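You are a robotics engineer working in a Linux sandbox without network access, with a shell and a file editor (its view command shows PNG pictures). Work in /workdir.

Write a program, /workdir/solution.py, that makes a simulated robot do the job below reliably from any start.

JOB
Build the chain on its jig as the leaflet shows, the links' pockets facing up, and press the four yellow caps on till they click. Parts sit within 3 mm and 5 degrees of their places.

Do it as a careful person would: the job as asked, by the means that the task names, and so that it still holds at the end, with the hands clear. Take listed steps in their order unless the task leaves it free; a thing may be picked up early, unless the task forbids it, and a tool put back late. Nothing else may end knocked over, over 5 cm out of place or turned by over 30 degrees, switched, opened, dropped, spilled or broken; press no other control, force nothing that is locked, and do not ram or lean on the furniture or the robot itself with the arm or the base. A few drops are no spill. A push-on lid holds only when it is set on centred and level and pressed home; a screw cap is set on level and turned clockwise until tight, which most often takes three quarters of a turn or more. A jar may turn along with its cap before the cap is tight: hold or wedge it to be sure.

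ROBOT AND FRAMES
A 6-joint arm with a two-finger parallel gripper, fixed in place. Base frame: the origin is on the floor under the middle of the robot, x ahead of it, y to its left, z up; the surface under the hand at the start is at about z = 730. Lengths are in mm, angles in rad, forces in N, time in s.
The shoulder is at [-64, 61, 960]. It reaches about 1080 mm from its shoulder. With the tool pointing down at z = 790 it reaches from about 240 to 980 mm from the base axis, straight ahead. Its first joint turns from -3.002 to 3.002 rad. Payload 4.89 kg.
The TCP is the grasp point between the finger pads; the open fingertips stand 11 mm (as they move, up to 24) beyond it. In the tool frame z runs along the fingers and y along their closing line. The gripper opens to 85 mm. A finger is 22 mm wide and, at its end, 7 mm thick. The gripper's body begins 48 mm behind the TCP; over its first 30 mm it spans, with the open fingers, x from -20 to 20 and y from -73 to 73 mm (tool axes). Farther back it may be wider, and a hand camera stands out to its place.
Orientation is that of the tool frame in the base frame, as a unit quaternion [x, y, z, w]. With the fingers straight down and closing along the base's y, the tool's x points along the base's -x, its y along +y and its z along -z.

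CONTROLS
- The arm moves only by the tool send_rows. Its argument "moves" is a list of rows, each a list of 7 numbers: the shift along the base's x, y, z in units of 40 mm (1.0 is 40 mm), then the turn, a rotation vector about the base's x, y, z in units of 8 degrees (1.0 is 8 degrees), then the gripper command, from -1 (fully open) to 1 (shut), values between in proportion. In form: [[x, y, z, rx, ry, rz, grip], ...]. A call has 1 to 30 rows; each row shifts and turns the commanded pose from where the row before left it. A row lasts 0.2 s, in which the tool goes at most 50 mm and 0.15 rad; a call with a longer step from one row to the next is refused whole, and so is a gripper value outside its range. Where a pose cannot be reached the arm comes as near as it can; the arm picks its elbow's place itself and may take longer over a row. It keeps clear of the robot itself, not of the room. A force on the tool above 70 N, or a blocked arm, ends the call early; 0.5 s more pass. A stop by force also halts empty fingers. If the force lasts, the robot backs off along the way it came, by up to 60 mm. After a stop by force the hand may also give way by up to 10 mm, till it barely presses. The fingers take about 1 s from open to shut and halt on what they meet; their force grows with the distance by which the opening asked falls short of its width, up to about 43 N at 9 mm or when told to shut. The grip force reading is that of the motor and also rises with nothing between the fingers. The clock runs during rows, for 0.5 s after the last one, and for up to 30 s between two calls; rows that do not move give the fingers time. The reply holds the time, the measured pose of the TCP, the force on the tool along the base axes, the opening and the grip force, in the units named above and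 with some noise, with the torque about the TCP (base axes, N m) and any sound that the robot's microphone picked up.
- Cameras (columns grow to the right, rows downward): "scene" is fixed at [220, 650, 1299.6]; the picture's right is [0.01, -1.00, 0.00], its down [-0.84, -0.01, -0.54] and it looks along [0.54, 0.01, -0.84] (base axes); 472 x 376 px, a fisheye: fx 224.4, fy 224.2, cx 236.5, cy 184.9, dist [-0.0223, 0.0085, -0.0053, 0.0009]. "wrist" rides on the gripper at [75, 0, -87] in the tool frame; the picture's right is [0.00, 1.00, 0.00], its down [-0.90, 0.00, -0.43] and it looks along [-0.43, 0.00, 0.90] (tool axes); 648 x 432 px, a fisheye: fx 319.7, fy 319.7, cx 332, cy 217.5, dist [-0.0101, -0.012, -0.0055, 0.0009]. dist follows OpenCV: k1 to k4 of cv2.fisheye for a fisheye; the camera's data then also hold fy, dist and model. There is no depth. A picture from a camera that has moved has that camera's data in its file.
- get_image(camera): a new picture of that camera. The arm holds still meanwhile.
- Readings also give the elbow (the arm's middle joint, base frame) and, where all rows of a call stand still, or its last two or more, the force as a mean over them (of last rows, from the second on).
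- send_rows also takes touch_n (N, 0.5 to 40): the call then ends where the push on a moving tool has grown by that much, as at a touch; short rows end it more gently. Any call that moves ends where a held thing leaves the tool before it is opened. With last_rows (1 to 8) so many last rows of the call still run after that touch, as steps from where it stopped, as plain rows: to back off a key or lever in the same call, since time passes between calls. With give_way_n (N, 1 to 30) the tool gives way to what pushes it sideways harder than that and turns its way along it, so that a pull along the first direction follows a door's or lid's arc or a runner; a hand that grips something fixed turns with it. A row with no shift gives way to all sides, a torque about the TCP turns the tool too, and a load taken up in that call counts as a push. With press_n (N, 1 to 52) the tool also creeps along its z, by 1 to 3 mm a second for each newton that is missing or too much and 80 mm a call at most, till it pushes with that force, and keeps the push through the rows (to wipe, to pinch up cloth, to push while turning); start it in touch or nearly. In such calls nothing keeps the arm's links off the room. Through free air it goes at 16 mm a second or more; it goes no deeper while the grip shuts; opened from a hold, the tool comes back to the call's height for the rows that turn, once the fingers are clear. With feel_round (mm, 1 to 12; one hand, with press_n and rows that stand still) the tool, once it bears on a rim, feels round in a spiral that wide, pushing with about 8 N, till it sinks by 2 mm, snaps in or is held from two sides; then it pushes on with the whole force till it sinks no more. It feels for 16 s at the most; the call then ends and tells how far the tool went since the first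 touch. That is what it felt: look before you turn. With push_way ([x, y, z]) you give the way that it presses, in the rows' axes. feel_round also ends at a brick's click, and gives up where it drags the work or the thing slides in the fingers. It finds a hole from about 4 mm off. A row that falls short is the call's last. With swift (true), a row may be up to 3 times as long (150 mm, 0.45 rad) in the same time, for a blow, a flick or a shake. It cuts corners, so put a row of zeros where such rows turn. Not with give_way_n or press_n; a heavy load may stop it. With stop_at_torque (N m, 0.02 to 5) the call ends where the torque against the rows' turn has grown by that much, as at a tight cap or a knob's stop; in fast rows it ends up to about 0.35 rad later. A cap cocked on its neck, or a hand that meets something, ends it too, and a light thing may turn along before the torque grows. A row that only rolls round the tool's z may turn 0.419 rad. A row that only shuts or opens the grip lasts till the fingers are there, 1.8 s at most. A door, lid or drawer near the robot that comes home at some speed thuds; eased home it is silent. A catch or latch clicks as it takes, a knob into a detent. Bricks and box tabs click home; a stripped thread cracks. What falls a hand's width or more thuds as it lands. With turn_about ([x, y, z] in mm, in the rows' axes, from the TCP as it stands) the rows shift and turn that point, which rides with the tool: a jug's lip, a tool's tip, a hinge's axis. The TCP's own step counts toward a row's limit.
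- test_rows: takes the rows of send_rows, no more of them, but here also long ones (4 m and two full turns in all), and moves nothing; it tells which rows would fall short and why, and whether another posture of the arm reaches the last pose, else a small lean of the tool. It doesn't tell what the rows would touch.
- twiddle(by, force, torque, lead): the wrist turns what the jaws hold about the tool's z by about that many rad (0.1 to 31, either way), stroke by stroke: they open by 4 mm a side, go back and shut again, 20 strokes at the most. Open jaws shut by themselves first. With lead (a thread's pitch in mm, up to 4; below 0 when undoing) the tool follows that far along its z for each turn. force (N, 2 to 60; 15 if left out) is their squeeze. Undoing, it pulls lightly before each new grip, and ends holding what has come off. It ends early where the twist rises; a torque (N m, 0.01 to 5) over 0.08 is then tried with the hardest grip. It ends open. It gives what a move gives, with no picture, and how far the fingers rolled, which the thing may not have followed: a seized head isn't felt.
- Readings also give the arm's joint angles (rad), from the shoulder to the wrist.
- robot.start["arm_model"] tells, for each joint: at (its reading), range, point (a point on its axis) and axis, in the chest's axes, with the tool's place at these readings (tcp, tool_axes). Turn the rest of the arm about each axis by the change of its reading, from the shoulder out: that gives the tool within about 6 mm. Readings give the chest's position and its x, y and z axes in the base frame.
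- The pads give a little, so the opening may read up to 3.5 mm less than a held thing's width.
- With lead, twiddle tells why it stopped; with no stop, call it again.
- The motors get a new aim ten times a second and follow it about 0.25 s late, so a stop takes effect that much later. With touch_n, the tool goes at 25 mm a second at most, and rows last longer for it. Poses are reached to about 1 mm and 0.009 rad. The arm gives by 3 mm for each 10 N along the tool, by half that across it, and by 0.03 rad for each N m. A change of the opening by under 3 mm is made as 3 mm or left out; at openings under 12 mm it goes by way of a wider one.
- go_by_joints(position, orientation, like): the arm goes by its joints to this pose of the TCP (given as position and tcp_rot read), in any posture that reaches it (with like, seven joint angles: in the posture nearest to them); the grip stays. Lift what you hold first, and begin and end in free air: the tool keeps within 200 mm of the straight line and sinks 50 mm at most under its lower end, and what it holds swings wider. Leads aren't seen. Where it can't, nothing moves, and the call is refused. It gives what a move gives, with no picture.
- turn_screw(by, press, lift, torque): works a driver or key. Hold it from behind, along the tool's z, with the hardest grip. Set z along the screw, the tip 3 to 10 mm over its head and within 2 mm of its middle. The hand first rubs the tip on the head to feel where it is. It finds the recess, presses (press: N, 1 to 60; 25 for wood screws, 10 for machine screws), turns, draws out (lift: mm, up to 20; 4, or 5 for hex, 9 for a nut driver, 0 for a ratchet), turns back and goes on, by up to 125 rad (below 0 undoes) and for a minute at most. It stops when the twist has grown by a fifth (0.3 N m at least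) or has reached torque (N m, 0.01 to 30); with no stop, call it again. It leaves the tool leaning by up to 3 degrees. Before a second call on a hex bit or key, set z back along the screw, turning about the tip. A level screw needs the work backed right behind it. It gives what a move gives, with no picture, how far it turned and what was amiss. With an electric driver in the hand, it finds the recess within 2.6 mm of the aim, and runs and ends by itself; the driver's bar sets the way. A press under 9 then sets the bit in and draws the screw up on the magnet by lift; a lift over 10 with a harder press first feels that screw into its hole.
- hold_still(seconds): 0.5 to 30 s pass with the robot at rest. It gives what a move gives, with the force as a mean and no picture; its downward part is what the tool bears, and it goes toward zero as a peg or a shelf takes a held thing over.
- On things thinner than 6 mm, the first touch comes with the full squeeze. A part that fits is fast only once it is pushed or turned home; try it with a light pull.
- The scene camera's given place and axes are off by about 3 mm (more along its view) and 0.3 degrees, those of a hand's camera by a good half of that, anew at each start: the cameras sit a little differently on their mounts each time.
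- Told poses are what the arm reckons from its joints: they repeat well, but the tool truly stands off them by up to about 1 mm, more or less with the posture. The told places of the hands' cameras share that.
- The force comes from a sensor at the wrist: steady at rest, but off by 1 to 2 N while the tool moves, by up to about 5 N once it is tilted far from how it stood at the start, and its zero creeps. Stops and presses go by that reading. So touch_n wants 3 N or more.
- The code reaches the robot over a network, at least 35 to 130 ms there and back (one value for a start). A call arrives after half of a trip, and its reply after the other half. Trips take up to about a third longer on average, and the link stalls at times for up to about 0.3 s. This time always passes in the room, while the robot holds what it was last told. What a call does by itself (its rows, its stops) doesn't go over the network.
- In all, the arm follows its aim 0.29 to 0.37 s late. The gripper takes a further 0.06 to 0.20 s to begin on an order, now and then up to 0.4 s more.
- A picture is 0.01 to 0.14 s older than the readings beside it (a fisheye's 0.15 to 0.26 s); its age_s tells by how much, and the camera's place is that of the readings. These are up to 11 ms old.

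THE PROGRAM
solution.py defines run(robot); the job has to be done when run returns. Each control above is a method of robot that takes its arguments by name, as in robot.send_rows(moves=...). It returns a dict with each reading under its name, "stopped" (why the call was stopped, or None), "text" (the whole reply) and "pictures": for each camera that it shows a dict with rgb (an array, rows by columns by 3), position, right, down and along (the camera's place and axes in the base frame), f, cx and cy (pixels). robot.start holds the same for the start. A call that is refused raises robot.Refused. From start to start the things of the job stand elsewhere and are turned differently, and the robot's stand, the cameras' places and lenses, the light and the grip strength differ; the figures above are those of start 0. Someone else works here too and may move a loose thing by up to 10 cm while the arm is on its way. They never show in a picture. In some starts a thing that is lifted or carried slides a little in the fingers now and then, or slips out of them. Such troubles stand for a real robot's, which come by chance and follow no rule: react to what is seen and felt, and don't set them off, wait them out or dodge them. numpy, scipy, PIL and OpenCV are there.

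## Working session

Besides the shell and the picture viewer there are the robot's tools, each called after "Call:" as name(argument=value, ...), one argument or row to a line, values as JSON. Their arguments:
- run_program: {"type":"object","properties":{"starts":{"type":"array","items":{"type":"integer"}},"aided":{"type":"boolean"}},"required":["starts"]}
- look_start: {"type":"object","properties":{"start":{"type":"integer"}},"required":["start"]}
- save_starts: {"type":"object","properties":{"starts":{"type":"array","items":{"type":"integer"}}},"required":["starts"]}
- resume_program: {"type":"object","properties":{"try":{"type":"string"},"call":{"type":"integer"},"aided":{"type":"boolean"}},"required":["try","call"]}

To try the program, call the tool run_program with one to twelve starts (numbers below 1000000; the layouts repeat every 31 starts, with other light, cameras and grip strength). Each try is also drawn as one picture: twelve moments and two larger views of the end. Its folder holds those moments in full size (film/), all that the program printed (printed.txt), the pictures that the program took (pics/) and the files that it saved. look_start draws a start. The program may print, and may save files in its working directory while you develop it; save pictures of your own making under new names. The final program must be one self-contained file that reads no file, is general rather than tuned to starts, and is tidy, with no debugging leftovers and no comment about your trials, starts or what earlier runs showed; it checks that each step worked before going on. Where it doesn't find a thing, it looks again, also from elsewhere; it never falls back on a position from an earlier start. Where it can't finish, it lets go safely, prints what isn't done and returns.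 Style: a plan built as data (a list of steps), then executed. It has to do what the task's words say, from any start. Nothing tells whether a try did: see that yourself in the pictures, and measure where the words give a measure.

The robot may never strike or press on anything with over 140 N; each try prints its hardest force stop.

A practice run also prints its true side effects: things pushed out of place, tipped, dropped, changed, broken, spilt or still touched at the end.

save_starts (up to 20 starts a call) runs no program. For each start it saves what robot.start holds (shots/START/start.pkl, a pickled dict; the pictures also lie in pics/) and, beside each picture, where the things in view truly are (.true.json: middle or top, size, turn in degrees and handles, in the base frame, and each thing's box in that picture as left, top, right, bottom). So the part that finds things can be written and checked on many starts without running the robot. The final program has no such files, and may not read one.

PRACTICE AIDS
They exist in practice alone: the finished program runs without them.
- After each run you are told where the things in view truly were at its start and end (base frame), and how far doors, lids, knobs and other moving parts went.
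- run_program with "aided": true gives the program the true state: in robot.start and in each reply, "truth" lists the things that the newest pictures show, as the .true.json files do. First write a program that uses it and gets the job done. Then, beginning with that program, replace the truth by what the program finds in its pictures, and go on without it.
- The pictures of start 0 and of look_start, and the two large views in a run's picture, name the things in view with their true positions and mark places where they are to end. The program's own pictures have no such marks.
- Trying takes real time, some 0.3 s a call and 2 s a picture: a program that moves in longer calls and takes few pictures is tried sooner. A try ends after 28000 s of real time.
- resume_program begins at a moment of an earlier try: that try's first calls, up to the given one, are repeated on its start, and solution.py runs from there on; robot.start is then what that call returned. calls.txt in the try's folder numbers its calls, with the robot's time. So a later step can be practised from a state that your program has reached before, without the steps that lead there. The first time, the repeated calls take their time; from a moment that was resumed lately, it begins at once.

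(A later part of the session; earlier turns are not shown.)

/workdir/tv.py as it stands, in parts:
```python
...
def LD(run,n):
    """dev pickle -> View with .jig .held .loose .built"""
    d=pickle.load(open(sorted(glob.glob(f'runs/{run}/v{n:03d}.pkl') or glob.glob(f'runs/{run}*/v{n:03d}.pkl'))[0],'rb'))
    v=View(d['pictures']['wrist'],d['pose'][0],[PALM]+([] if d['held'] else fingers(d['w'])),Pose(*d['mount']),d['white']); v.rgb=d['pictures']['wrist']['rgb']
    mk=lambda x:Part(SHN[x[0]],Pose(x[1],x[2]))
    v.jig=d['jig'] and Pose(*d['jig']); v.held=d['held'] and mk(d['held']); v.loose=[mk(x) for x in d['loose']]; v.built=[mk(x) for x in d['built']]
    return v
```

```bash
cd /workdir && cat src/1_kit.py src/5_plan.py
```

```text
"""Build the link chain on its jig, guided by the hand camera and the wrist's force sensor.

The hand camera finds the jig, and the loose parts by fitting their outlines to its pictures. For each
step of PLAN a part is picked up (set right first if it lies badly), measured in the fingers, felt into
its place and checked there. After a slip or a miss the robot takes stock and takes the step up again.
"""

from collections import Counter
from contextlib import suppress
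from dataclasses import dataclass
from itertools import islice, product

import cv2
import numpy as np
from scipy.spatial.transform import Rotation

# ---------------------------------------------------------------------------------------------
# Geometry (mm). The jig's frame lies in the middle of its top: x along the row of sockets,
# y towards the leaflet, z up.
# ---------------------------------------------------------------------------------------------

X, Y, Z = np.eye(3)
TABLE_Z, JIG_HEIGHT, BOARD_HEIGHT = 730.0, 24.0, 12.0
BOARD, TABLE = -JIG_HEIGHT, -JIG_HEIGHT - BOARD_HEIGHT
SOCKETS, SOCKET_DEPTH = (-102.0, -34.0, 34.0, 102.0), 8.0
HOLDERS = [(x, -25.0) for x in (200.0, 255.0, -200.0, -255.0)]
PIN_LENGTH, LAYER = 65.0, 16.0
PIN_TOP = PIN_LENGTH - SOCKET_DEPTH
MAX_OPENING = 85.0


def unit(v):
    v = np.asarray(v, float)
    return v / (np.linalg.norm(v, axis=-1, keepdims=True) + 1e-12)


def turn(axis, degrees):
    return Rotation.from_rotvec(unit(axis) * np.radians(degrees)).as_matrix()


def angle(a, b):
    return np.degrees(np.arccos(np.clip(unit(a) @ unit(b), -1, 1)))


def heading(degrees):
    a = np.radians(degrees)
    return np.stack([np.cos(a), np.sin(a), 0 * a], -1)


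def bearing(direction):
    return np.degrees(np.arctan2(direction[1], direction[0]))


def axes_from(z, x):
    """The rotation with this z axis whose x axis is nearest to x."""
    z = unit(z)
    if abs(unit(x) @ z) > 0.999:
        x = np.roll(z, 1) * [1, -1, 1]
    x = unit(x - z * (z @ x))
    return np.array([x, np.cross(z, x), z]).T


def shortest_turn(a, b):
    """The least rotation that takes direction a to direction b."""
    return turn(np.cross(a, b), angle(a, b))


@dataclass(frozen=True)
class Pose:
    R: np.ndarray
    t: np.ndarray

    def __call__(self, points):
        return np.asarray(points, float) @ self.R.T + self.t

    def __mul__(self, other):
        return Pose(self.R @ other.R, self(other.t))

    def local(self, points):
        return (np.asarray(points, float) - self.t) @ self.R

    def inverse(self):
        return Pose(self.R.T, -self.t @ self.R)

    def moved(self, shift):
        return Pose(self.R, self.t + shift)

    def nudged(self, step):
        """Shifted by step[:3] and turned by step[3:] (rad), both in its own axes."""
        return self * Pose(Rotation.from_rotvec(step[3:]).as_matrix(), np.array(step[:3]))

    @property
    def up(self):
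        return self.R[:, 2]


def at(x=0.0, y=0.0, z=0.0):
    return Pose(np.eye(3), np.array([x, y, z], float))


def turned(axis, degrees):
    return Pose(turn(axis, degrees), np.zeros(3))


def ring(radius, z, count=28, x=0.0):
    a = np.linspace(0, 2 * np.pi, count, endpoint=False)
    return np.stack([x + radius * np.cos(a), radius * np.sin(a), np.full(count, z)], 1)


def lathe(*profile):
    return np.concatenate([ring(radius, z) for radius, z in profile])


def grid(lo, hi, step):
    """Points that fill a box."""
    sides = [np.linspace(a, b, int(np.ceil((b - a) / step)) + 1) for a, b in zip(lo, hi)]
    return np.stack(np.meshgrid(*sides), -1).reshape(-1, 3)


def corners(lo, hi):
    return np.array(list(product(*zip(lo, hi))), float)


def border(x, y, z, step=6.0):
    """Points round a rectangle, counter-clockwise."""
    ends = np.array([(x, -y, z), (x, y, z), (-x, y, z), (-x, -y, z), (x, -y, z)])
    sides = [np.linspace(a, b, int(np.linalg.norm(b - a) / step) + 2) for a, b in zip(ends, ends[1:])]
    return np.concatenate([side[1:-1] for side in sides])


@dataclass(frozen=True)
class Box:
    pose: Pose
    half: np.ndarray


def box(lo, hi, frame=at()):
    return Box(frame * at(*(np.add(lo, hi) / 2)), abs(np.subtract(hi, lo)) / 2)


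@dataclass(frozen=True)
class Mark:
    """A closed, counter-clockwise outline on a flat face of a solid; `dark` if its inside is darker."""
    points: np.ndarray
    facing: float
    dark: bool = False
    solid: int = 0


@dataclass(frozen=True, eq=False)
class Shape:
    """A part in its own frame: origin in its middle, z up as built, a link's length along x.
    `rests` are the directions that can point up, each with the quarter turns to set it right."""
    name: str
    colour: str
    half: np.ndarray
    solids: list
    marks: list
    rests: tuple = ((Z, 0),)
    round: bool = True

    @property
    def corners(self):
        return np.concatenate(self.solids)


@dataclass(eq=False)
class Part:
    shape: Shape
    pose: Pose

    @property
    def boxes(self):
        return [box(solid.min(0), solid.max(0), self.pose) for solid in self.shape.solids]


def make_link(colour):
    half = np.array([50.0, 16.0, 8.0])
    pocket = np.concatenate([ring(6.0, 8.0, 16, 14.0)[np.r_[12:16, 0:5]], np.linspace((10, 6, 8), (-10, 6, 8), 6),
                             ring(6.0, 8.0, 16, -14.0)[4:13], np.linspace((-10, -6, 8), (10, -6, 8), 6)])
    marks = [Mark(border(50, 16, 8 * side), side) for side in (1, -1)] + [Mark(pocket, 1)]
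    marks += [Mark(ring(4.0, 8.0 * side, 20, x), side, dark=True) for side in (1, -1) for x in (-34, 34)]
    rests = (Z, 0), (X, 1), (-Z, 2), (Y, 2)
    return Shape(f"{colour} link", colour, half, [corners(-half, half)], marks, rests, round=False)


BLUE_LINK, RED_LINK = make_link("blue"), make_link("red")
ROLLER = Shape("roller", "yellow", np.array([14.0, 14.0, 8.0]),
               [lathe((13.3, -8), (14, -7.3), (14, 7.3), (13.3, 8))],
               [Mark(ring(radius, z * side), side, dark)
                for side in (1, -1) for radius, z, dark in ((13.65, 7.65, False), (4.2, 7.8, True))],
               ((Z, 0), (X, 1)))
CAP = Shape("cap", "yellow", np.array([9.0, 9.0, 7.0]),
            [lathe((8.5, -7), (9, -6.5), (9, 5.5), (7.5, 7))],
            [Mark(ring(9, 5.5), 1), Mark(ring(8.7, -6.8), -1), Mark(ring(4.0, -7, 16), -1, dark=True)],
            ((Z, 0), (X, 1), (-Z, 2)))
PIN_LYING = unit([1.0, 0.0, -0.081])
PIN = Shape("pin", "grey", np.array([8.0, 8.0, PIN_LENGTH / 2]),
            [lathe((7.4, -32.5), (8, -31.9), (8, -24.5)), lathe((3.5, -24.5), (3.5, 31), (2.6, 32.5))],
            [Mark(ring(8, -24.5), 1), Mark(ring(7.7, -32.2), -1), Mark(ring(2.6, 32.5, 14), 1, solid=1)],
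            ((Z, 0), (PIN_LYING, 1)))
JIG = Shape("jig", "grey", np.array([140.0, 35.0, 0.0]), [corners((-140, -35, 0), (140, 35, 0))],
            [Mark(ring(8.6, -0.3, 40, x), 1, dark=True) for x in SOCKETS], round=False)

# What parts can lie on, and what else stands in the hand's way.
FLOORS = [box((-2000, -2000, -300), (2000, 2000, TABLE)), box((-400, -65, TABLE), (400, 255, BOARD)),
          box((-140, -35, BOARD), (140, 35, 0))]
LEAFLET_FOOT = 260.0
LEAFLET = box((-235, 0, 0), (235, 60, 300), Pose(turn(X, -25), np.array([0.0, LEAFLET_FOOT, TABLE])))
TRAYS = [box((side * 184, -43, BOARD), (side * 271, -7, BOARD + 6.5)) for side in (1, -1)]
BRACKETS = [box((side * 118, -44, BOARD), (side * 149, 44, BOARD + 16)) for side in (1, -1)]
PEGS = [box((side * 330, -30, BOARD), (side * 340, -20, BOARD + 16)) for side in (1, -1)]
FIXTURES = [LEAFLET, *BRACKETS, *PEGS] + [Box(floor.pose.moved(-3 * Z), floor.half) for floor in FLOORS[2:] + TRAYS]

CAMERA = Pose(axes_from([-0.43, 0.0, 0.9028], Y), np.array([75.0, 0.0, -87.0]))


def fingertip(opening):
    """How far the fingertips stand beyond the TCP: they swing on an arc."""
    return 24.0 - 57.15 + np.sqrt(57.15 ** 2 - (opening / 2 - 6.2) ** 2)


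def fingers(opening):
    """Boxes in the tool's frame round the two fingers: the pads first, then their linkage."""
    y, tip = opening / 2, fingertip(opening)
    spans = [(11, y, y + 7.5, tip - 38, tip), (11, y + 7, y + 14.5, tip - 38, tip - 5.5),
             (14, y + 2, y + 33, tip - 52, tip - 29), (20, 0.5 * y + 3, max(y + 30, 63), -60, tip - 46)]
    return [box((-x, side * y0, z0), (x, side * y1, z1)) for x, y0, y1, z0, z1 in spans for side in (1, -1)]


PALM = box((-13, -40, -60), (13, 40, -48))
BODY = [box((-20, -73, -78), (20, 73, -48)), box((-45, -73, -150), (45, 73, -78)),
        box((20, -30, -125), (100, 30, -68)), box((-55, -55, -300), (55, 55, -150))]


# ---------------------------------------------------------------------------------------------
# Choosing how to take hold of a part
# ---------------------------------------------------------------------------------------------

STANDOFF, DRAG = 35.0, 30.0
LEAST_GAP, EASY_GAP, MOST_PITCH, MOST_FALL = 0.3, 1.2, 62.0, 3.0


@dataclass
class Grasp:
    """`held` is the part in the tool's frame. `rest` is the tool's pose for putting the part down
    in a handier way, or None if it can go straight onto the jig."""
    tool: Pose
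    held: Part
    width: float
    opening: float
    rest: Pose = None


def closing_frames(part, square_only):
    """The part's pose as the fingers would hold it, each with a closing direction, the width along
    it and a cost. Pads that come at a slant to a link's sides hold it well enough to move it."""
    shape, pose = part.shape, part.pose
    if shape.round:
        width = 2 * np.hypot(*shape.solids[-1][:, :2].T).max()
        ways = [(pose * turned(Z, a), Y, width, 0.0) for a in range(0, 360, 15)]
    else:
        slants = [0] if square_only else [0, -5, 5, -10, 10, -20, 20]
        ways = [(pose * turned(X, slant), side * axis, 2 * shape.half @ axis, (slant / 5) ** 2)
                for axis, side, slant in product((Y, Z), (1, -1), slants)]
    level = 0.4 if pose.up[2] > 0.7 else 0.2
    return [(pose, pose.R @ axis, width, cost) for pose, axis, width, cost in ways if abs((pose.R @ axis)[2]) < level]


def tool_turns(pose, closing, square_only):
    """Tool axes for a closing direction: square to the part, or else pitched."""
    pointings = [-pose.up] if pose.up[2] > 0.6 else []
    if not square_only:
        down = unit(closing * closing[2] - Z)
        pointings += [turn(closing, pitch) @ down for pitch in np.arange(-60, 61, 7.5)]
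    return [axes_from(z, np.cross(closing, z)) for z in pointings]


def grip_places(shape, pose, R, width):
    """Where the TCP may be for tool axes R, with a cost for each place: the pads should cover a
    good length of the part's middle line, near its middle."""
    line, length = (pose.up, shape.half[2] - 1) if shape.round else (pose.R[:, 0], shape.half[0])
    slides = {PIN: (10,), ROLLER: (0,), CAP: (0,)}.get(shape, (0, -16, 16, -32, 32))
    slide, aside, short = np.array(list(product(slides, (0, -4, 4, -8, 8), (2, 3.5, 5, 6, 7, 9))), float).T
    tips = pose.t + slide[:, None] * line + np.c_[aside, 0 * aside, min(shape.half[2], 8) - short] @ R.T
    spine = (pose.t + np.arange(-length, length + 0.1)[:, None] * line - tips[:, None]) @ R
    depth = -spine[..., 2] * (abs(spine[..., 0]) < 10.5)
    covered = ((0.5 < depth) & (depth < 36)).sum(1)
    cost = 12 / np.maximum(covered, 1) + 3 / np.clip(depth.max(1), 0.5, 6)
    cost += 0.1 * short + 0.04 * abs(aside) + 0.03 * abs(slide)
    centred = (abs(aside) <= 4) & (short <= 5) & ((slide == 0) | (shape is PIN))
    good = covered >= 5
    return (tips - fingertip(width) * R[:, 2])[good], cost[good], centred[good]


def ways_down(shape, R_held, t_held, width):
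    """Level attitudes of the tool in which a held part would rest, each with its cost and its height
    over the floor. t_held may list several places of the part in the hand."""
    hand = box_corners(fingers(width) + BODY)
    for up in (X, -X, Y, -Y, Z, -Z):
        R = axes_from(R_held @ up, X).T
        _, turns, tilt = rest_of(shape, Pose(R @ R_held, np.zeros(3)))
        pitch = angle(R[:, 2], -Z)
        if tilt < 10 and pitch < MOST_PITCH:
            height = -(t_held @ R[2] + (shape.corners @ (R @ R_held)[2]).min())
            fall = np.maximum(0.0, EASY_GAP - (hand @ R[2]).min() - height)
            yield R, np.where(fall < MOST_FALL, 10 * turns + (pitch / 45) ** 2 + 0.3 * fall, np.inf), height + fall


def way_is_clear(tool, hand, obstacles):
    way = [backed(tool, distance).t for distance in np.linspace(0, STANDOFF, 4)]
    return (reachable(tool) and reachable(backed(tool, STANDOFF))
            and gaps(tool.R, way, hand, obstacles).min() > LEAST_GAP - 0.1)


def free_place(held, width, R, height, jig, floors, things):
    """The tool's pose for putting a held part down where the board has room, or None. With the
    fingers closing along the arm, the part can be taken again at any pitch."""
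    spots = jig(sheet_of_points((-320, 80), (320, 200), 20.0).reshape(-1, 3) + Z * BOARD)
    spots = spots[np.linalg.norm((spots - SHOULDER)[:, :2], axis=1) < 860]
    room = gaps(np.eye(3), spots + 8 * Z, [box((0, 0, 0), (0, 0, 0))], things)
    hand, body, options = fingers(width) + fingers(width + 14) + BODY, [Box(at(), held.shape.half)], []
    for spot, yaw in product(spots[np.argsort(-room)[:12]], range(0, 360, 20)):
        tool = Pose(turn(Z, yaw) @ R, spot + Z * height - (turn(Z, yaw) @ R @ held.pose.t) * [1, 1, 0])
        if way_is_clear(tool, hand, floors + things):
            part = tool * held.pose
            gap = min(gaps(tool.R, tool.t, hand, things)[0], gaps(part.R, part.t, body, things)[0])
            options.append((min(gap, 25) - abs(abs(roll_of(tool)) - 90) / 6, gap, tool))
    _, gap, tool = max(options, key=lambda option: option[0], default=(0, 0, None))
    return tool if gap > 4 else None


def grasp_options(part, floors, near, square_only):
    """Grasps that are free of floors and near things, each with its cost and the way to put the part
    down afterwards: the tool's axes and height."""
    shape = part.shape
    for (pose, closing, width, slant_cost), extra in product(closing_frames(part, square_only), (14, 7)):
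        hand = fingers(width) + fingers(width + extra) + BODY
        for R in tool_turns(pose, closing, square_only):
            places, cost, centred = grip_places(shape, pose, R, width)
            headroom = gaps(R, places, hand, floors)
            cost += 0.7 * (headroom < EASY_GAP)
            fine = (headroom > LEAST_GAP) & (gaps(R, places, BODY, part.boxes) > 3)
            fine &= (centred if square_only else True) & reachable(backed(Pose(R, places), STANDOFF))
            if not fine.any():
                continue
            places, cost = places[fine], cost[fine]
            gap = gaps(R, places, hand, near)
            cost = np.where(gap > 2, cost + 4 / np.clip(gap, 2, 12), np.inf) + (extra < 10) * 0.5 + slant_cost
            cost += (angle(R[:, 2], -Z) / 45) ** 2 + abs(roll_of(Pose(R, places[0]))) / 400
            R_held, t_held = R.T @ pose.R, (pose.t - places) @ R
            ways = [(None, 0.0, np.zeros_like(cost))] if square_only else ways_down(shape, R_held, t_held, width)
            for R_down, more, height in ways:
                i = np.argmin(cost + more)
                grasp = Grasp(Pose(R, places[i]), Part(shape, Pose(R_held, t_held[i])), width, width + extra)
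                yield (cost + more)[i], grasp, (R_down, height[i])


def plan_grasp(part, jig, floors, things):
    """A grasp square to the part if there is one; else the one that lets it be put down best."""
    near = [thing for thing in things if np.linalg.norm(thing.pose.t - part.pose.t) < 250 + thing.half.max()]
    for square_only in (True, False):
        options = grasp_options(part, floors, near, square_only)
        for cost, grasp, way_down in sorted(options, key=lambda option: option[0]):
            hand = fingers(grasp.width) + fingers(grasp.opening) + BODY
            if np.isfinite(cost) and way_is_clear(grasp.tool, hand, floors + near):
                if not square_only:
                    grasp.rest = free_place(grasp.held, grasp.width, *way_down, jig, floors, things)
                if square_only or grasp.rest:
                    return grasp
    return None


def plan_drag(part, floors, things):
    """For a part that the fingers can't get round: the tool's pose with the shut fingertips on top of
    it, and the shift that gives it the most room. None if it can't be dragged."""
    body, hand = part.boxes[-1], fingers(0) + BODY
    top = body.pose.t + Z * (body.half / np.maximum(abs(body.pose.R[2]), 1e-6)).min()
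    bottom = box_corners([body])[:, 2].min()
    walls = [thing for thing in floors + things if box_corners([thing])[:, 2].max() > bottom + 3]
    options = []
    for way in heading(np.arange(0, 360, 15)):
        path = np.linspace(0, DRAG, 6)[:, None] * way
        room = gaps(part.pose.R, part.pose.t + path, Part(part.shape, at()).boxes, walls)
        if room.min() < min(room[0], 1) - 0.5 or room[-1] < room[0] + 3:
            continue
        for ahead, yaw in product((-4, 0, 4, 8), range(0, 360, 30)):
            tool = Pose(axes_from(-Z, heading(bearing(way) + yaw)), top + ahead * way + fingertip(0) * Z)
            gap = gaps(tool.R, tool.t + path, hand, walls).min()
            if gap > 1.5 and reachable(backed(tool, STANDOFF)) and reachable(tool.moved(path[-1])):
                worth = min(room[-1], DRAG) + min(gap, 4) - 0.7 * ahead - abs(roll_of(tool)) / 90
                options.append((worth, tool, path[-1]))
    return max(options, key=lambda option: option[0])[1:] if options else None
```

```bash
cd /workdir && cat src/6_job.py
```

```text
# ---------------------------------------------------------------------------------------------
# The job
# ---------------------------------------------------------------------------------------------

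@dataclass(frozen=True)
class Step:
    """Put a part on the jig with its middle at x and its underside at this height."""
    title: str
    shape: Shape
    x: float
    height: float

    @property
    def pose(self):
        return at(self.x, 0, self.height + self.shape.half[2])

    @property
    def entry(self):
        """How far over its place the part meets its socket or pins."""
        return (0 if self.shape is PIN else PIN_TOP) - self.height

    def covers(self, other):
        return self.height > other.height and abs(self.x - other.x) < self.shape.half[0] + other.shape.half[0]


PLAN = [
    *(Step(f"pin {n} into its socket", PIN, x, -SOCKET_DEPTH) for n, x in enumerate(SOCKETS, 1)),
    Step("lower blue link onto pins 1 and 2", BLUE_LINK, -68, 0),
    Step("lower blue link onto pins 3 and 4", BLUE_LINK, 68, 0),
    Step("roller onto pin 1", ROLLER, SOCKETS[0], LAYER),
    Step("roller onto pin 4", ROLLER, SOCKETS[3], LAYER),
    Step("red link onto pins 2 and 3", RED_LINK, 0, LAYER),
    Step("upper blue link onto pins 1 and 2", BLUE_LINK, -68, 2 * LAYER),
    Step("upper blue link onto pins 3 and 4", BLUE_LINK, 68, 2 * LAYER),
    *(Step(f"cap onto pin {n}", CAP, x, 3 * LAYER) for n, x in enumerate(SOCKETS, 1)),
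]

# Places of the camera over the board for a survey, and for a wider one when a part is missing.
SURVEY = [(-260, 20), (0, 20), (260, 20)]
WIDE_SURVEY = [(-380, 130), (-380, -170), (0, -170), (380, -170), (380, 130), (0, 70)]
SEARCH_AREA = (-620, -340), (620, 370)
# Shifts at which a part feels for its place, round by round.
TAP_ROUNDS = [[],
              [*1.6 * heading(np.arange(0, 360, 60))],
              [*1.6 * heading(np.arange(30, 360, 60)), *3 * heading(np.arange(0, 360, 36))]]
HOVER = 5.0
TRIES, SEARCHES = 30, 4
TROUBLES = (Setback, ValueError, IndexError, cv2.error)


class Builder:
    """Carries out the plan. `built` lists the steps that are done, `loose` the parts that lie about;
    `work` is the tool's attitude for work on the jig."""

    def __init__(self, robot):
        self.arm = Arm(robot)
        self.jig = self.work = None
        self.loose, self.built, self.clicked = [], [], set()
        self.surveys = self.vain_searches = 0

    def remaining(self):
        return [step for step in PLAN if step not in self.built]

    def target(self, step):
        return Part(step.shape, self.jig * step.pose)

    def parts(self, but=None):
        return [part for part in self.loose if part is not but] + [self.target(step) for step in self.built]

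    def on_the_jig(self, part):
        return (floor_under(self.jig.local(part.pose(part.shape.corners))) >= 0).any()

    # ----- getting about -----

    def on_board(self, boxes):
        return [Box(self.jig * piece.pose, piece.half) for piece in boxes]

    def obstacles(self, but=None):
        """The floors, and everything that stands on them."""
        pieces = [piece for part in self.parts(but) for piece in part.boxes]
        return self.on_board(FLOORS + TRAYS), self.on_board(FIXTURES) + pieces

    def ground(self):
        tops = [Box(step.pose, step.shape.half) for step in self.built if step.shape is not PIN]
        return Ground(self.jig, FLOORS + tops)

    def near_leaflet(self, pose):
        hand = fingers(MAX_OPENING) + BODY
        return self.jig is not None and gaps(pose.R, pose.t, hand, self.on_board([LEAFLET]))[0] < 10

    def go_above(self, goal):
        """Up and across at a safe height; by way of the jig if the leaflet is in the way."""
        arm = self.arm
        start, end = arm.raised(arm.pose), arm.raised(goal)
        way = [arm.raised(pose) for pose in sweep(start, end)]
        if any(self.near_leaflet(pose) for pose in way[1:-1]):
            hub = with_roll(self.jig((0, 0, 110)), -Z, (roll_of(start) + roll_of(end)) / 2)
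            way = [arm.raised(pose) for pose in sweep(start, hub) + sweep(hub, end)]
        arm.follow(([start] * 2 if np.linalg.norm(start.t - arm.pose.t) > 5 else []) + way)

    def come_down(self, goal):
        """From above, feeling for anything in the way."""
        if self.arm.advance(goal.t - self.arm.pose.t, 8):
            raise Setback("the hand met something on its way down")
        self.arm.align(goal)

    def look_from(self, pose):
        self.go_above(pose)
        return self.arm.look()

    def overview(self, x, y):
        R = self.jig.R @ turn(X, -12) @ axes_from(-Z, -Y)
        return self.look_from(Pose(R, self.jig((x, y, 335)) - R @ CAMERA.t))

    def close_views(self, part):
        """Two pictures of a part, from left and right; one that lies on its side shows both its faces."""
        centre, options = part.pose.t, []
        along = 0 if abs(part.pose.up[2]) > 0.5 else -1 if part.shape is PIN else 1
        for lean, roll in product((0, 0.2, 0.4, 0.7), range(-150, 151, 30)):
            R = with_roll(centre, unit(lean * unit((centre - SHOULDER) * [1, 1, 0]) - Z), roll).R
            poses = [Pose(R, centre - R @ (20, y, 112)) for y in (65, -65)]
            cost = 10 * lean + abs(roll - roll_of(self.arm.pose)) / 90 - 5 * along * abs(R[:, 1] @ part.pose.up)
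            options.append((cost + 100 * sum(not reachable(pose) or self.near_leaflet(pose) for pose in poses), poses))
        poses = min(options, key=lambda option: option[0])[1]
        poses.sort(key=lambda pose: np.linalg.norm(pose.t - self.arm.pose.t))
        return [self.look_from(pose) for pose in poses]

    # ----- finding things -----

    def find_the_jig(self):
        """Sweep the table for the jig, then measure it closely and calibrate the camera on it."""
        arm = self.arm
        arm.grip(MAX_OPENING)
        height = max(arm.pose.t[2], TABLE_Z + 350)
        arm.follow([drawn_in(Pose(arm.pose.R, np.r_[arm.pose.t[:2], height]))])
        ahead = bearing(arm.pose.t - SHOULDER)
        for radius, swing in product((600, 480, 720), (0, 30, -30, 60, -60)):
            x, y, _ = SHOULDER + radius * heading(ahead + swing)
            self.jig = find_jig(self.look_from(with_roll(np.array([x, y, height]), -Z, 0)))
            self.jig = self.jig and find_jig(self.overview(0, 0))
            if not self.jig:
                continue
            level = [Pose(self.jig.R @ axes_from(-Z, x), self.jig((0, 0, 90))) for x in (X, -X, -Y)]
            self.work, opposite = sorted(level[:2], key=lambda pose: abs(roll_of(pose)))
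            poses = opposite * at(x=-30), level[2] * at(x=-40), self.work * at(x=-70), self.work * at(x=20)
            self.jig, arm.mount, arm.white = calibrate(self.jig, [self.look_from(pose) for pose in poses])
            return
        raise Setback("the jig is nowhere to be seen")

    def survey(self, spots):
        """List the loose parts anew. No two surveys are made from quite the same places."""
        self.surveys += 1
        dx, dy, _ = 25 * heading(137 * self.surveys)
        views, self.loose = [self.overview(x + dx, y + dy) for x, y in spots], []
        for colour in ("blue", "red", "yellow"):
            self.loose += find_parts(colour, views, self.ground(), *SEARCH_AREA, self.parts())
        if sockets := [self.target(step).pose for step in self.remaining() if step.shape is PIN]:
            holders = [self.jig * at(x, y, BOARD + PIN.half[2]) for x, y in HOLDERS]
            self.loose += find_pins(views, self.ground(), *SEARCH_AREA, self.parts(), holders + sockets, len(sockets))

    def measure(self, part):
        """Look closely where a loose part should be, and list what is there in its stead. Gives the
        part as it lies now, or None."""
        views, place = self.close_views(part), self.jig.local(part.pose.t)
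        self.loose.remove(part)
        ground, others = self.ground(), self.parts()
        if part.shape is PIN:
            fits = [fit_pin(part.pose, views, ground)]
            if not fits[0] or part.pose.up[2] < 0.9:
                fits += find_pins(views, ground, place - 75, place + 75, others, [], 1)
            found = sorted(filter(None, fits), key=lambda pin: -merit(pin, views))[:1]
        elif not (found := find_parts(part.shape.colour, views, ground, place - 75, place + 75, others)):
            fit = fit_part([part.shape], part.pose.t, bearing(part.pose.R[:, 0]), views, ground, others)
            found = [fit] if fit else []
        self.loose += found
        alike = [other for other in found if other.shape is part.shape]
        return min(alike, key=lambda other: np.linalg.norm(other.pose.t - part.pose.t), default=None)

    def sightings(self, shape):
        """The loose parts of a shape, each freshly measured: what has fallen on the jig first, then
        what lies ready and near. When these run out or one has gone, the table is surveyed again."""
        def bother(part):
            return not self.on_the_jig(part), rest_of(shape, part.pose)[1], np.linalg.norm(part.pose.t - self.jig.t)

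        for spots in (None, SURVEY, WIDE_SURVEY):
            if spots:
                self.survey(spots)
            for part in sorted((part for part in self.loose if part.shape is shape), key=bother):
                if found := self.measure(part):
                    yield found
                elif not spots:
                    break

    # ----- handling -----

    def pick(self, part, grasp):
        arm, name, ready = self.arm, part.shape.name, backed(grasp.tool, STANDOFF)
        self.go_above(ready)
        arm.grip(grasp.opening)
        self.come_down(ready)
        if arm.advance(grasp.tool.t - arm.pose.t, 6) and np.linalg.norm(grasp.tool.t - arm.pose.t) > 3:
            raise Setback(f"the fingers met something on their way to the {name}")
        centre = arm.pose.local(part.pose.t) * [1, 0, 1]
        arm.grip(0)
        if not -3 < arm.opening - grasp.width < 4.5:
            arm.grip(max(grasp.opening, arm.opening + 4))
            raise Setback(f"the fingers missed the {name}")
        self.loose = [other for other in self.loose if other is not part]
        arm.held = Part(part.shape, Pose(grasp.held.pose.R, centre))

    def let_go(self):
        arm = self.arm
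        part, arm.held = Part(arm.held.shape, arm.pose * arm.held.pose), None
        arm.grip(arm.opening + 14)
        arm.follow([backed(arm.pose, STANDOFF)])
        return part

    def put_down(self, rest):
        self.go_above(rest)
        self.arm.advance(rest.t - self.arm.pose.t, 4)
        self.loose.append(self.let_go())

    def set_aside(self):
        """Put the held part down on the board, wherever there is room."""
        held, width = self.arm.held, self.arm.opening
        ways = sorted(ways_down(held.shape, held.pose.R, held.pose.t, width), key=lambda way: way[1])
        rests = (free_place(held, width, R, height, self.jig, *self.obstacles()) for R, _, height in ways)
        self.put_down(next(filter(None, rests), Pose(self.work.R, self.jig((0, 130, BOARD + fingertip(0))))))

    def drag(self, part, tool, shift):
        arm = self.arm
        if self.touch(tool):
            arm.send(arm.rows(shift / 10) * 10 + arm.rows(), press_n=6)
            part.pose = part.pose.moved(0.7 * shift)
        arm.follow([backed(arm.pose, STANDOFF)])

    def touch(self, tool):
        """Set the shut fingertips on something; gives whether they met it."""
        self.go_above(tool)
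        self.arm.grip(0)
        self.come_down(backed(tool, 12))
        return self.arm.advance(-15 * Z, 4)

    def inspect(self):
        """Measure how the part sits in the fingers. It may have slid or swung between the pads, but
        the picture has to show that clearly."""
        arm, shape, was = self.arm, self.arm.held.shape, self.arm.held.pose
        view = arm.look()

        def credit(part):
            now = view.tool.inverse() * part.pose
            change = abs(now.t - was.t) @ (0.07, 0, 0.012) + 0.03 * angle(now.up, was.up)
            return agreement(part, view) - min(change, 0.25)

        slid = [at(z=z) * was for z in range(0, 16, 3)]
        swung = [at(x, 0, z) * was * turned(Y, pitch) for x, z, pitch in product((0, -6, 6), (0, 5, 10), (0, -10, 10))]
        fits = [refine(shape, view.tool * was, [view], (1.0, 0.6, 0.6, 0.3, 0.5, 0.5), (4, 2, 2))]
        fits += [refine(shape, view.tool * start, [view], (0.5, 0.6, 3, 0.3, 1, 0.5), (6, 4, 2, 2)) for start in slid]
        fits += [refine(shape, view.tool * start, [view], (2, 0.6, 3, 0.3, 5, 0.5), (6, 4, 2, 2)) for start in swung]
        best = max((Part(shape, pose) for pose in fits), key=credit)
        if agreement(best, view) < 0.45:
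            raise Setback(f"the {shape.name} can't be made out in the fingers")
        arm.held = Part(shape, view.tool.inverse() * best.pose)
        if angle(arm.held.pose.up, -Z) > 15:
            raise Setback(f"the {shape.name} has swung in the fingers")

    def seating(self, target):
        """The tool's pose that puts the held part at a target pose."""
        held = self.arm.held
        R = shortest_turn(self.work.R @ held.pose.up, Z) @ self.work.R
        if not held.shape.round:
            length = R @ held.pose.R[:, 0]
            R = shortest_turn(length, target.R[:, 0] * np.sign(length @ target.R[:, 0])) @ R
        return Pose(R, target.t - R @ held.pose.t)

    def height_over(self, target):
        return (self.arm.pose * self.arm.held.pose).t[2] - target.t[2]

    def enters(self, hover, stay):
        """Whether the held part, lowered from a pose, goes in freely. If so, it may stay there."""
        arm = self.arm
        arm.align(hover)
        free = arm.tap(arm.pose.t[2] - hover.t[2] + 2 * HOVER)
        if not (free and stay):
            arm.follow([arm.pose.moved(Z * (hover.t[2] - arm.pose.t[2]))])
        return free

    def insert(self, step):
        """Lower the held part into its place. If it stands on a rim, look at it again, feel all round
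        and aim amid the spots that are free. If it binds further down, push with a yielding hand."""
        arm, target = self.arm, self.target(step).pose
        beside = target.moved(np.copysign(75, self.jig.local(arm.pose.t)[1] + 50) * self.jig.R[:, 1])
        for shifts in TAP_ROUNDS:
            self.go_above(self.seating(beside))
            self.inspect()
            hover = self.seating(target).moved((step.entry + HOVER) * Z)
            self.go_above(hover)
            if arm.advance(hover.t - arm.pose.t, 6):
                continue
            free = [shift for shift in shifts if self.enters(hover.moved(shift), stay=False)]
            if self.enters(hover.moved(np.mean(free or [0 * X], 0)), stay=True):
                arm.advance(-(self.height_over(target) + 3) * Z, 6)
                if self.height_over(target) > 2.5:
                    arm.press(12, give_way_n=2)
                return
        raise Setback(f"the {step.shape.name} does not go into its place")

    def press_on(self, step):
        """Press a cap till it clicks: in the grip if it is held, and then with the shut fingertips."""
        arm = self.arm
        if arm.held:
            arm.press(35)
            self.let_go()
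        top = Pose(self.work.R, self.target(step).pose((0, 0, CAP.half[2] + fingertip(0))))
        for force in (42, 52):
            if arm.clicked:
                break
            if self.touch(top):
                arm.press(force)
            arm.follow([backed(arm.pose, 50)])
        if arm.clicked:
            self.clicked.add(step)

    # ----- checking -----

    def in_place(self, step, views):
        target = self.target(step).pose
        part = Part(step.shape, refine(step.shape, target, views, (1.5, 1.5, 0.5, 1, 1, 1), (4, 2, 2)))
        upturned = Part(step.shape, part.pose * turned(X, 180))
        pocket_up = step.shape.round or merit(part, views) > merit(upturned, views)
        return np.linalg.norm(part.pose.t - target.t) < 3 and shown(part, views) and pocket_up

    def review(self):
        """Look the jig over, and strike off a step whose part should be on top but isn't there. A cap
        that has clicked stays: pulling it would lift the whole chain."""
        self.arm.grip(MAX_OPENING)
        view = self.look_from(Pose(self.jig.R @ axes_from(-Z, -Y), self.jig((0, 10, 115))))
        for step in self.built:
            if any(other.covers(step) for other in self.built) or self.in_place(step, [view]):
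                continue
            if not self.in_place(step, self.close_views(self.target(step))) and step not in self.clicked:
                self.built.remove(step)
                raise Setback(f"the {step.shape.name} is not in its place ({step.title})")

    # ----- the plan -----

    def free_the_hand(self):
        arm = self.arm
        if arm.held:
            self.set_aside()
        arm.follow([arm.raised(arm.pose)])
        arm.grip(MAX_OPENING)

    def take(self, part):
        """Pick up a part so that it can go onto the jig, or else bring it into a handier place. Gives
        whether there was a way to."""
        floors, things = self.obstacles(but=part)
        if grasp := plan_grasp(part, self.jig, floors, things):
            self.pick(part, grasp)
            if grasp.rest:
                self.put_down(grasp.rest)
        elif move := plan_drag(part, floors, things):
            self.drag(part, *move)
        return bool(grasp or move)

    def fetch(self, shape):
        if not any(self.take(part) for part in self.sightings(shape)):
            self.vain_searches += 1
            raise Setback(f"no {shape.name} can be seen and reached")

    def unhook(self, part):
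        """A link that is stuck well down its pins is pushed on; anything else is lifted off them."""
        top = part.pose((0, 0, part.shape.half[2]))
        if not part.shape.round and angle(part.pose.up, Z) < 10 and self.jig.local(top)[2] < PIN_TOP + 6:
            if self.touch(Pose(self.work.R, top + fingertip(0) * Z)):
                self.arm.press(25)
        else:
            self.take(part)
        raise Setback(f"the {part.shape.name} was caught on the pins")

    def finish(self, step):
        """Leave a part that has reached its place, and check it."""
        if step.shape is CAP:
            self.press_on(step)
        elif self.arm.held:
            self.let_go()
        self.built.append(step)
        self.vain_searches = 0
        self.free_the_hand()
        self.review()

    def work_on(self, step):
        """Do a step, or else prepare it: clear the jig, or make the step's part ready."""
        later = {other.shape for other in self.remaining()} - {step.shape}
        strays = [part for part in self.loose if part.shape in later and self.on_the_jig(part)]
        self.fetch(strays[0].shape if strays else step.shape)
        if strays or not self.arm.held:
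            self.free_the_hand()
            return
        self.arm.clicked = False
        self.insert(step)
        self.finish(step)

    def take_stock(self, step):
        """See whether the step's part has landed on its pins, what still stands and what lies about."""
        self.free_the_hand()
        self.arm.clicked = False
        target = self.target(step)
        views = self.close_views(target)
        if self.in_place(step, views):
            self.finish(step)
        elif step.shape is not PIN and (part := find_hanging(step.shape, target.pose, step.entry, views)):
            self.unhook(part)
        else:
            self.review()
        self.survey(SURVEY)

    def build(self):
        """Always take up the first step that isn't done; after a setback, take stock first."""
        self.find_the_jig()
        tries, action = Counter(), self.work_on
        while self.remaining():
            step = self.remaining()[0]
            tries[step] += 1
            if tries[step] > TRIES or self.vain_searches >= SEARCHES:
                raise Setback(f"too many tries at: {step.title}")
            try:
                action(step)
                action = self.work_on
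            except TROUBLES as trouble:
                print(f"{step.title}: {trouble}")
                action = self.take_stock


def run(robot):
    builder = Builder(robot)
    try:
        builder.build()
    except TROUBLES as trouble:
        print(f"Stopped: {trouble}")
    finally:
        with suppress(*TROUBLES):
            builder.free_the_hand()
    for step in PLAN:
        if step not in builder.built:
            print(f"Not done: {step.title}")
        elif step.shape is CAP and step not in builder.clicked:
            print(f"Pressed, but no click was heard: {step.title}")
```

```bash
cd /workdir && cat src/4_arm.py && cat tv.py && ls runs/019_start62/film runs/019_start62/pics | head -40
```

```text
# ---------------------------------------------------------------------------------------------
# The arm
# ---------------------------------------------------------------------------------------------

SHOULDER, WRIST_OFFSET, WRIST_LINK, HAND_LENGTH = np.array([60.0, 0.0, 960.0]), 134.0, 100.0, 242.0
REACH, ROLL_LIMIT = 810.0, 168.0
SAFE_Z = TABLE_Z - TABLE + PIN_TOP + 20


class Setback(Exception):
    """Something didn't go as planned; the step can be tried again."""


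def wrist_of(position, pointing):
    """The axis of the wrist's middle joint, and the forearm's end as seen from the shoulder."""
    wrist = position - HAND_LENGTH * pointing - SHOULDER
    x, y = wrist[..., 0], wrist[..., 1]
    across = heading(np.degrees(np.arctan2(y, x) + np.arccos(np.minimum(WRIST_OFFSET / np.hypot(x, y), 1))))
    axis = unit(np.cross(pointing, across))
    return axis, wrist - WRIST_LINK * axis - WRIST_OFFSET * across


def roll_of(pose):
    """The angle of the last joint."""
    axis = wrist_of(pose.t, pose.up)[0] @ pose.R
    return np.degrees(np.arctan2(axis[..., 1], -axis[..., 0]))


def with_roll(position, pointing, roll):
    return Pose(axes_from(pointing, -wrist_of(position, pointing)[0]) @ turn(Z, roll), position)


def reachable(pose):
    forearm = wrist_of(pose.t, pose.up)[1]
    stretch = np.linalg.norm(forearm, axis=-1)
    high_enough = SHOULDER[2] + forearm[..., 2] > SAFE_Z + 15
    return (230 < stretch) & (stretch < REACH) & high_enough & (abs(roll_of(pose)) < ROLL_LIMIT)


def drawn_in(pose):
    """The pose, shifted towards the robot if it is out of reach."""
    forearm = wrist_of(pose.t, pose.up)[1]
    return pose.moved(-unit(forearm * [1, 1, 0]) * max(0.0, 1.05 * (np.linalg.norm(forearm) - REACH)))


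def sweep(a, b):
    """Poses from a to b, along which the last joint stays in its range."""
    rolls = roll_of(a), roll_of(b)
    swing = angle(a.up, b.up) + np.degrees(np.linalg.norm(spin(a.R, b.R)))
    count = 1 + int(max(np.linalg.norm(b.t - a.t) / 38, swing / 14, abs(rolls[1] - rolls[0]) / 7))
    return [with_roll(a.t + (b.t - a.t) * s, unit(a.up + (b.up - a.up) * s), np.interp(s, (0, 1), rolls))
            for s in np.linspace(0, 1, count + 1)[1:]]


def spin(R_from, R_to):
    return Rotation.from_matrix(R_to @ R_from.T).as_rotvec()


def backed(pose, distance):
    return pose.moved(-distance * pose.up)


def box_corners(boxes):
    return np.concatenate([piece.pose(corners(-piece.half, piece.half)) for piece in boxes])


def gaps(R, places, boxes, obstacles):
    """For boxes that lie along the axes R, put at each place: at least how far they stay from the
    obstacles, by the test of separating axes."""
    theirs = np.array([thing.pose.R.T for thing in obstacles])
    ours = np.broadcast_to(R.T, theirs.shape)
    axes = unit(np.concatenate([theirs, ours, np.cross(theirs[:, :, None], ours[:, None]).reshape(-1, 9, 3)], 1))
    middles = np.einsum("jak,jk->ja", axes, [thing.pose.t for thing in obstacles])
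    extents = np.einsum("jak,jk->ja", abs(axes @ theirs.transpose(0, 2, 1)), [thing.half for thing in obstacles])
    offsets = axes @ R @ np.array([piece.pose.t for piece in boxes]).T - middles[..., None]
    extents = abs(axes @ R) @ np.array([piece.half for piece in boxes]).T + extents[..., None]
    apart = abs(np.einsum("jak,nk->nja", axes, np.atleast_2d(places))[..., None] + offsets) - extents
    return apart.max(2).min((1, 2))


class Arm:
    """Moves the tool and takes pictures. `held` is the part in the fingers, in the tool's frame."""

    def __init__(self, robot):
        self.robot, self.held, self.command, self.clicked = robot, None, -1.0, False
        self.mount, self.white = CAMERA, (0.0, 0.0)
        self._read(robot.start)

    def _read(self, reply):
        self.pose = Pose(Rotation.from_quat(reply["tcp_rot"]).as_matrix(), np.array(reply["position"], float))
        self.opening = float(np.clip(reply["grip_width"], 0, MAX_OPENING))
        self.push, self.stopped = reply["contact_force"][2], reply.get("stopped")
        self.clicked |= any(sound in str(reply.get("heard")) for sound in ("snap", "click"))

    def rows(self, shift=(0, 0, 0), rotation=(0, 0, 0)):
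        count = 1 + int(max(np.linalg.norm(shift) / 45, np.linalg.norm(rotation) / 0.14))
        row = np.r_[np.divide(shift, 40 * count), np.degrees(rotation) / (8 * count), self.command]
        return [row.tolist()] * count

    def send(self, rows, **options):
        """Run rows; gives whether something stopped them."""
        for first in range(0, len(rows), 30):
            try:
                self._read(self.robot.send_rows(moves=rows[first:first + 30], **options))
            except self.robot.Refused as refusal:
                raise Setback(f"a move was refused: {refusal}") from refusal
            if self.stopped:
                break
        if self.held and self.opening < 0.5 * self.held.shape.half[1:].min():
            name, self.held = self.held.shape.name, None
            raise Setback(f"the {name} slipped out of the fingers")
        return bool(self.stopped)

    def follow(self, poses):
        """Pass through poses in free air."""
        rows = [row for a, b in zip([self.pose] + poses, poses) for row in self.rows(b.t - a.t, spin(a.R, b.R))]
        if self.send(rows + self.rows()):
            raise Setback(f"the arm was stopped: {self.stopped}")

    def align(self, goal):
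        """Take out what the last move missed, but for the height; the arm moves in steps of 1 mm and
        half a degree."""
        for _ in range(3):
            rotation = np.radians(np.round(np.degrees(spin(self.pose.R, goal.R)) * 1.3) / 2)
            work = self.held.pose.t if self.held else np.zeros(3)
            shift = np.round(0.85 * (goal(work) - self.pose(work) - np.cross(rotation, self.pose.R @ work))) * [1, 1, 0]
            if not shift.any() and not rotation.any():
                break
            self.send(self.rows(shift, rotation) + self.rows())

    def advance(self, shift, force):
        """Move straight till the push has grown by a force; gives whether it did."""
        return self.send(self.rows(shift), touch_n=force)

    def tap(self, depth):
        """Go down slowly; gives whether the way was free."""
        before, count = self.push, int(depth / 1.4)
        return not self.send(self.rows(-depth / count * Z) * count, touch_n=8) and self.push < before + 3.5

    def press(self, force, **options):
        self.send(self.rows() * 20, press_n=force, **options)

    def grip(self, opening):
        self.command = float(np.clip(1 - 2 * opening / MAX_OPENING, -1, 1))
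        self.send(self.rows() * 2)

    def raised(self, pose):
        """The pose, lifted till the hand and its load clear everything on the board."""
        points = box_corners(fingers(self.opening) + BODY + (self.held.boxes if self.held else []))
        return drawn_in(pose.moved(Z * max(0.0, SAFE_Z - pose(points)[:, 2].min())))

    def look(self):
        picture = self.robot.get_image(camera="wrist")["pictures"]["wrist"]
        return View(picture, self.pose.t, [PALM] + ([] if self.held else fingers(self.opening)), self.mount, self.white)
from sol import *
import pickle,glob,json
def LV(f,mount=CAMERA,white=(0,0),hand=None):
    d=pickle.load(open(f,'rb')); v=View(d['pictures']['wrist'],d['pose'][0],fingers(d.get('w',85))+[PALM] if hand is None else hand,mount,white); v.rgb=d['pictures']['wrist']['rgb']; return v
def draw(v,shape,pose,K=4,half=None,edges=True,covers=(),text=''):
    uv=v.project(pose(shape.corners)); o=np.round((uv.min(0)+uv.max(0))/2); h=half or int(np.ptp(uv,axis=0).max()/2+10)
    im=cv2.getRectSubPix(np.ascontiguousarray(v.rgb[:,:,::-1]),(2*h+1,2*h+1),(float(o[0]),float(o[1]))); im=(255*(im/255.)**.7).astype(np.uint8)
    im=cv2.resize(im,None,fx=K,fy=K,interpolation=cv2.INTER_CUBIC)
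    P,n,off,st=edges_of(shape,pose,v,2.0); e=v.project(pose(P))+n*off[:,None]
    for q,ee,s in zip(v.project(pose(P)),e,st):
        cv2.circle(im,tuple(np.round((q-o+h+.5)*K-.5).astype(int).tolist()),1,(0,255,0) if s==s else (128,128,128),-1)
        if edges and s>0.05: cv2.circle(im,tuple(np.round((ee-o+h+.5)*K-.5).astype(int).tolist()),1,(255,0,255),-1)
    cv2.putText(im,text,(2,12),0,0.45,(255,255,255),1)
    return im
def sheet(ims,nc,size,name='pics/a.png'):
    ims=[cv2.resize(i,(size,size),interpolation=cv2.INTER_AREA) if size else i for i in ims]
    while len(ims)%nc: ims.append(ims[0]*0)
    cv2.imwrite(name,np.vstack([np.hstack(ims[i:i+nc]) for i in range(0,len(ims),nc)]))
SHN={s.name:s for s in (BLUE_LINK,RED_LINK,ROLLER,CAP,PIN)}
def LD(run,n):
    """dev pickle -> View with .jig .held .loose .built"""
    d=pickle.load(open(sorted(glob.glob(f'runs/{run}/v{n:03d}.pkl') or glob.glob(f'runs/{run}*/v{n:03d}.pkl'))[0],'rb'))
    v=View(d['pictures']['wrist'],d['pose'][0],[PALM]+([] if d['held'] else fingers(d['w'])),Pose(*d['mount']),d['white']); v.rgb=d['pictures']['wrist']['rgb']
    mk=lambda x:Part(SHN[x[0]],Pose(x[1],x[2]))
    v.jig=d['jig'] and Pose(*d['jig']); v.held=d['held'] and mk(d['held']); v.loose=[mk(x) for x in d['loose']]; v.built=[mk(x) for x in d['built']]
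    return v
runs/019_start62/film:
00_0s.png
01_27s.png
02_84s.png
03_107s.png
04_187s.png
05_251s.png
06_381s.png
07_511s.png
08_732s.png
09_902s.png
10_1208s.png
11_1329s.png

runs/019_start62/pics:
000_scene.json
000_scene.png
000_wrist.json
000_wrist.png
004_wrist.json
004_wrist.png
007_wrist.json
007_wrist.png
009_wrist.json
009_wrist.png
012_wrist.json
012_wrist.png
014_wrist.json
014_wrist.png
017_wrist.json
017_wrist.png
020_wrist.json
020_wrist.png
022_wrist.json
022_wrist.png
024_wrist.json
024_wrist.png
028_wrist.json
028_wrist.png
030_wrist.json
```

View /workdir/runs/019_start62/film.png

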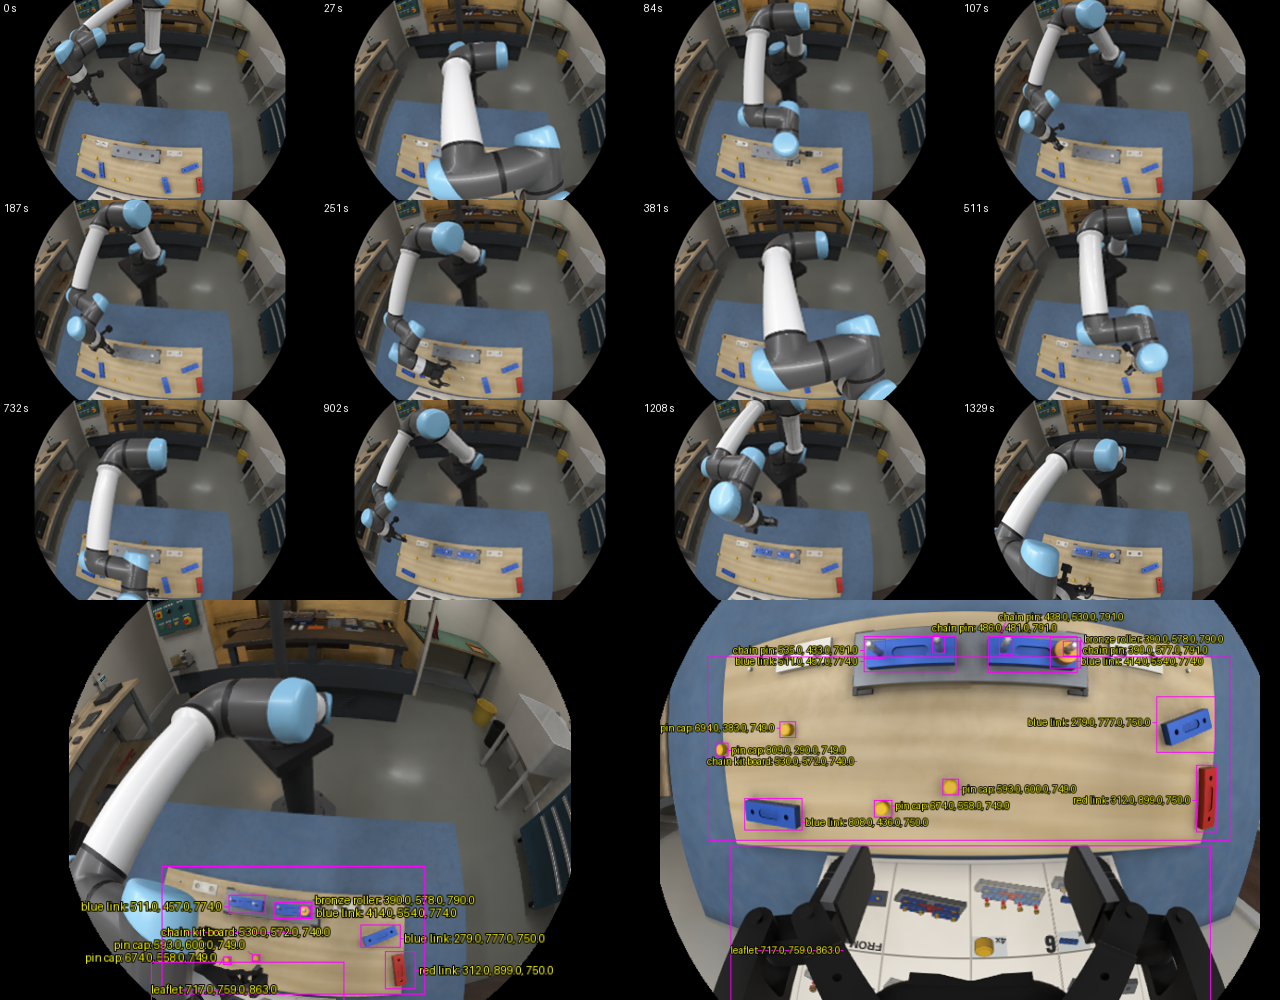

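```bash
cd /workdir && python3 - <<'E'
from tv import *
ims=[]
for n in (78,79,80,81,83,84,101,102,103):
    v=LD('019_start62',n); im=np.ascontiguousarray(v.rgb[:,:,::-1]).copy(); cv2.putText(im,str(n),(5,20),0,0.7,(0,255,0),2); ims.append(cv2.resize(im,(486,324),interpolation=cv2.INTER_AREA))
cv2.imwrite('pics/a.png',np.vstack([np.hstack(ims[i:i+3]) for i in (0,3,6)]))
E
for s in 70 75 77; do echo == $s; cat runs/019_start$s/printed.txt; done; grep -c . runs/019_start*/printed.txt
```

```text
== 70
lower blue link onto pins 1 and 2: the fingers met something on their way to the blue link
== 75
roller onto pin 4: the roller has swung in the fingers
roller onto pin 4: the roller slipped out of the fingers
red link onto pins 2 and 3: the red link slipped out of the fingers
== 77
cap onto pin 2: the cap can't be made out in the fingers
runs/019_start62/printed.txt:18
runs/019_start63/printed.txt:0
runs/019_start64/printed.txt:1
runs/019_start66/printed.txt:1
runs/019_start69/printed.txt:0
runs/019_start70/printed.txt:1
runs/019_start72/printed.txt:0
runs/019_start73/printed.txt:3
runs/019_start75/printed.txt:3
runs/019_start76/printed.txt:1
runs/019_start77/printed.txt:1
runs/019_start78/printed.txt:2
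```

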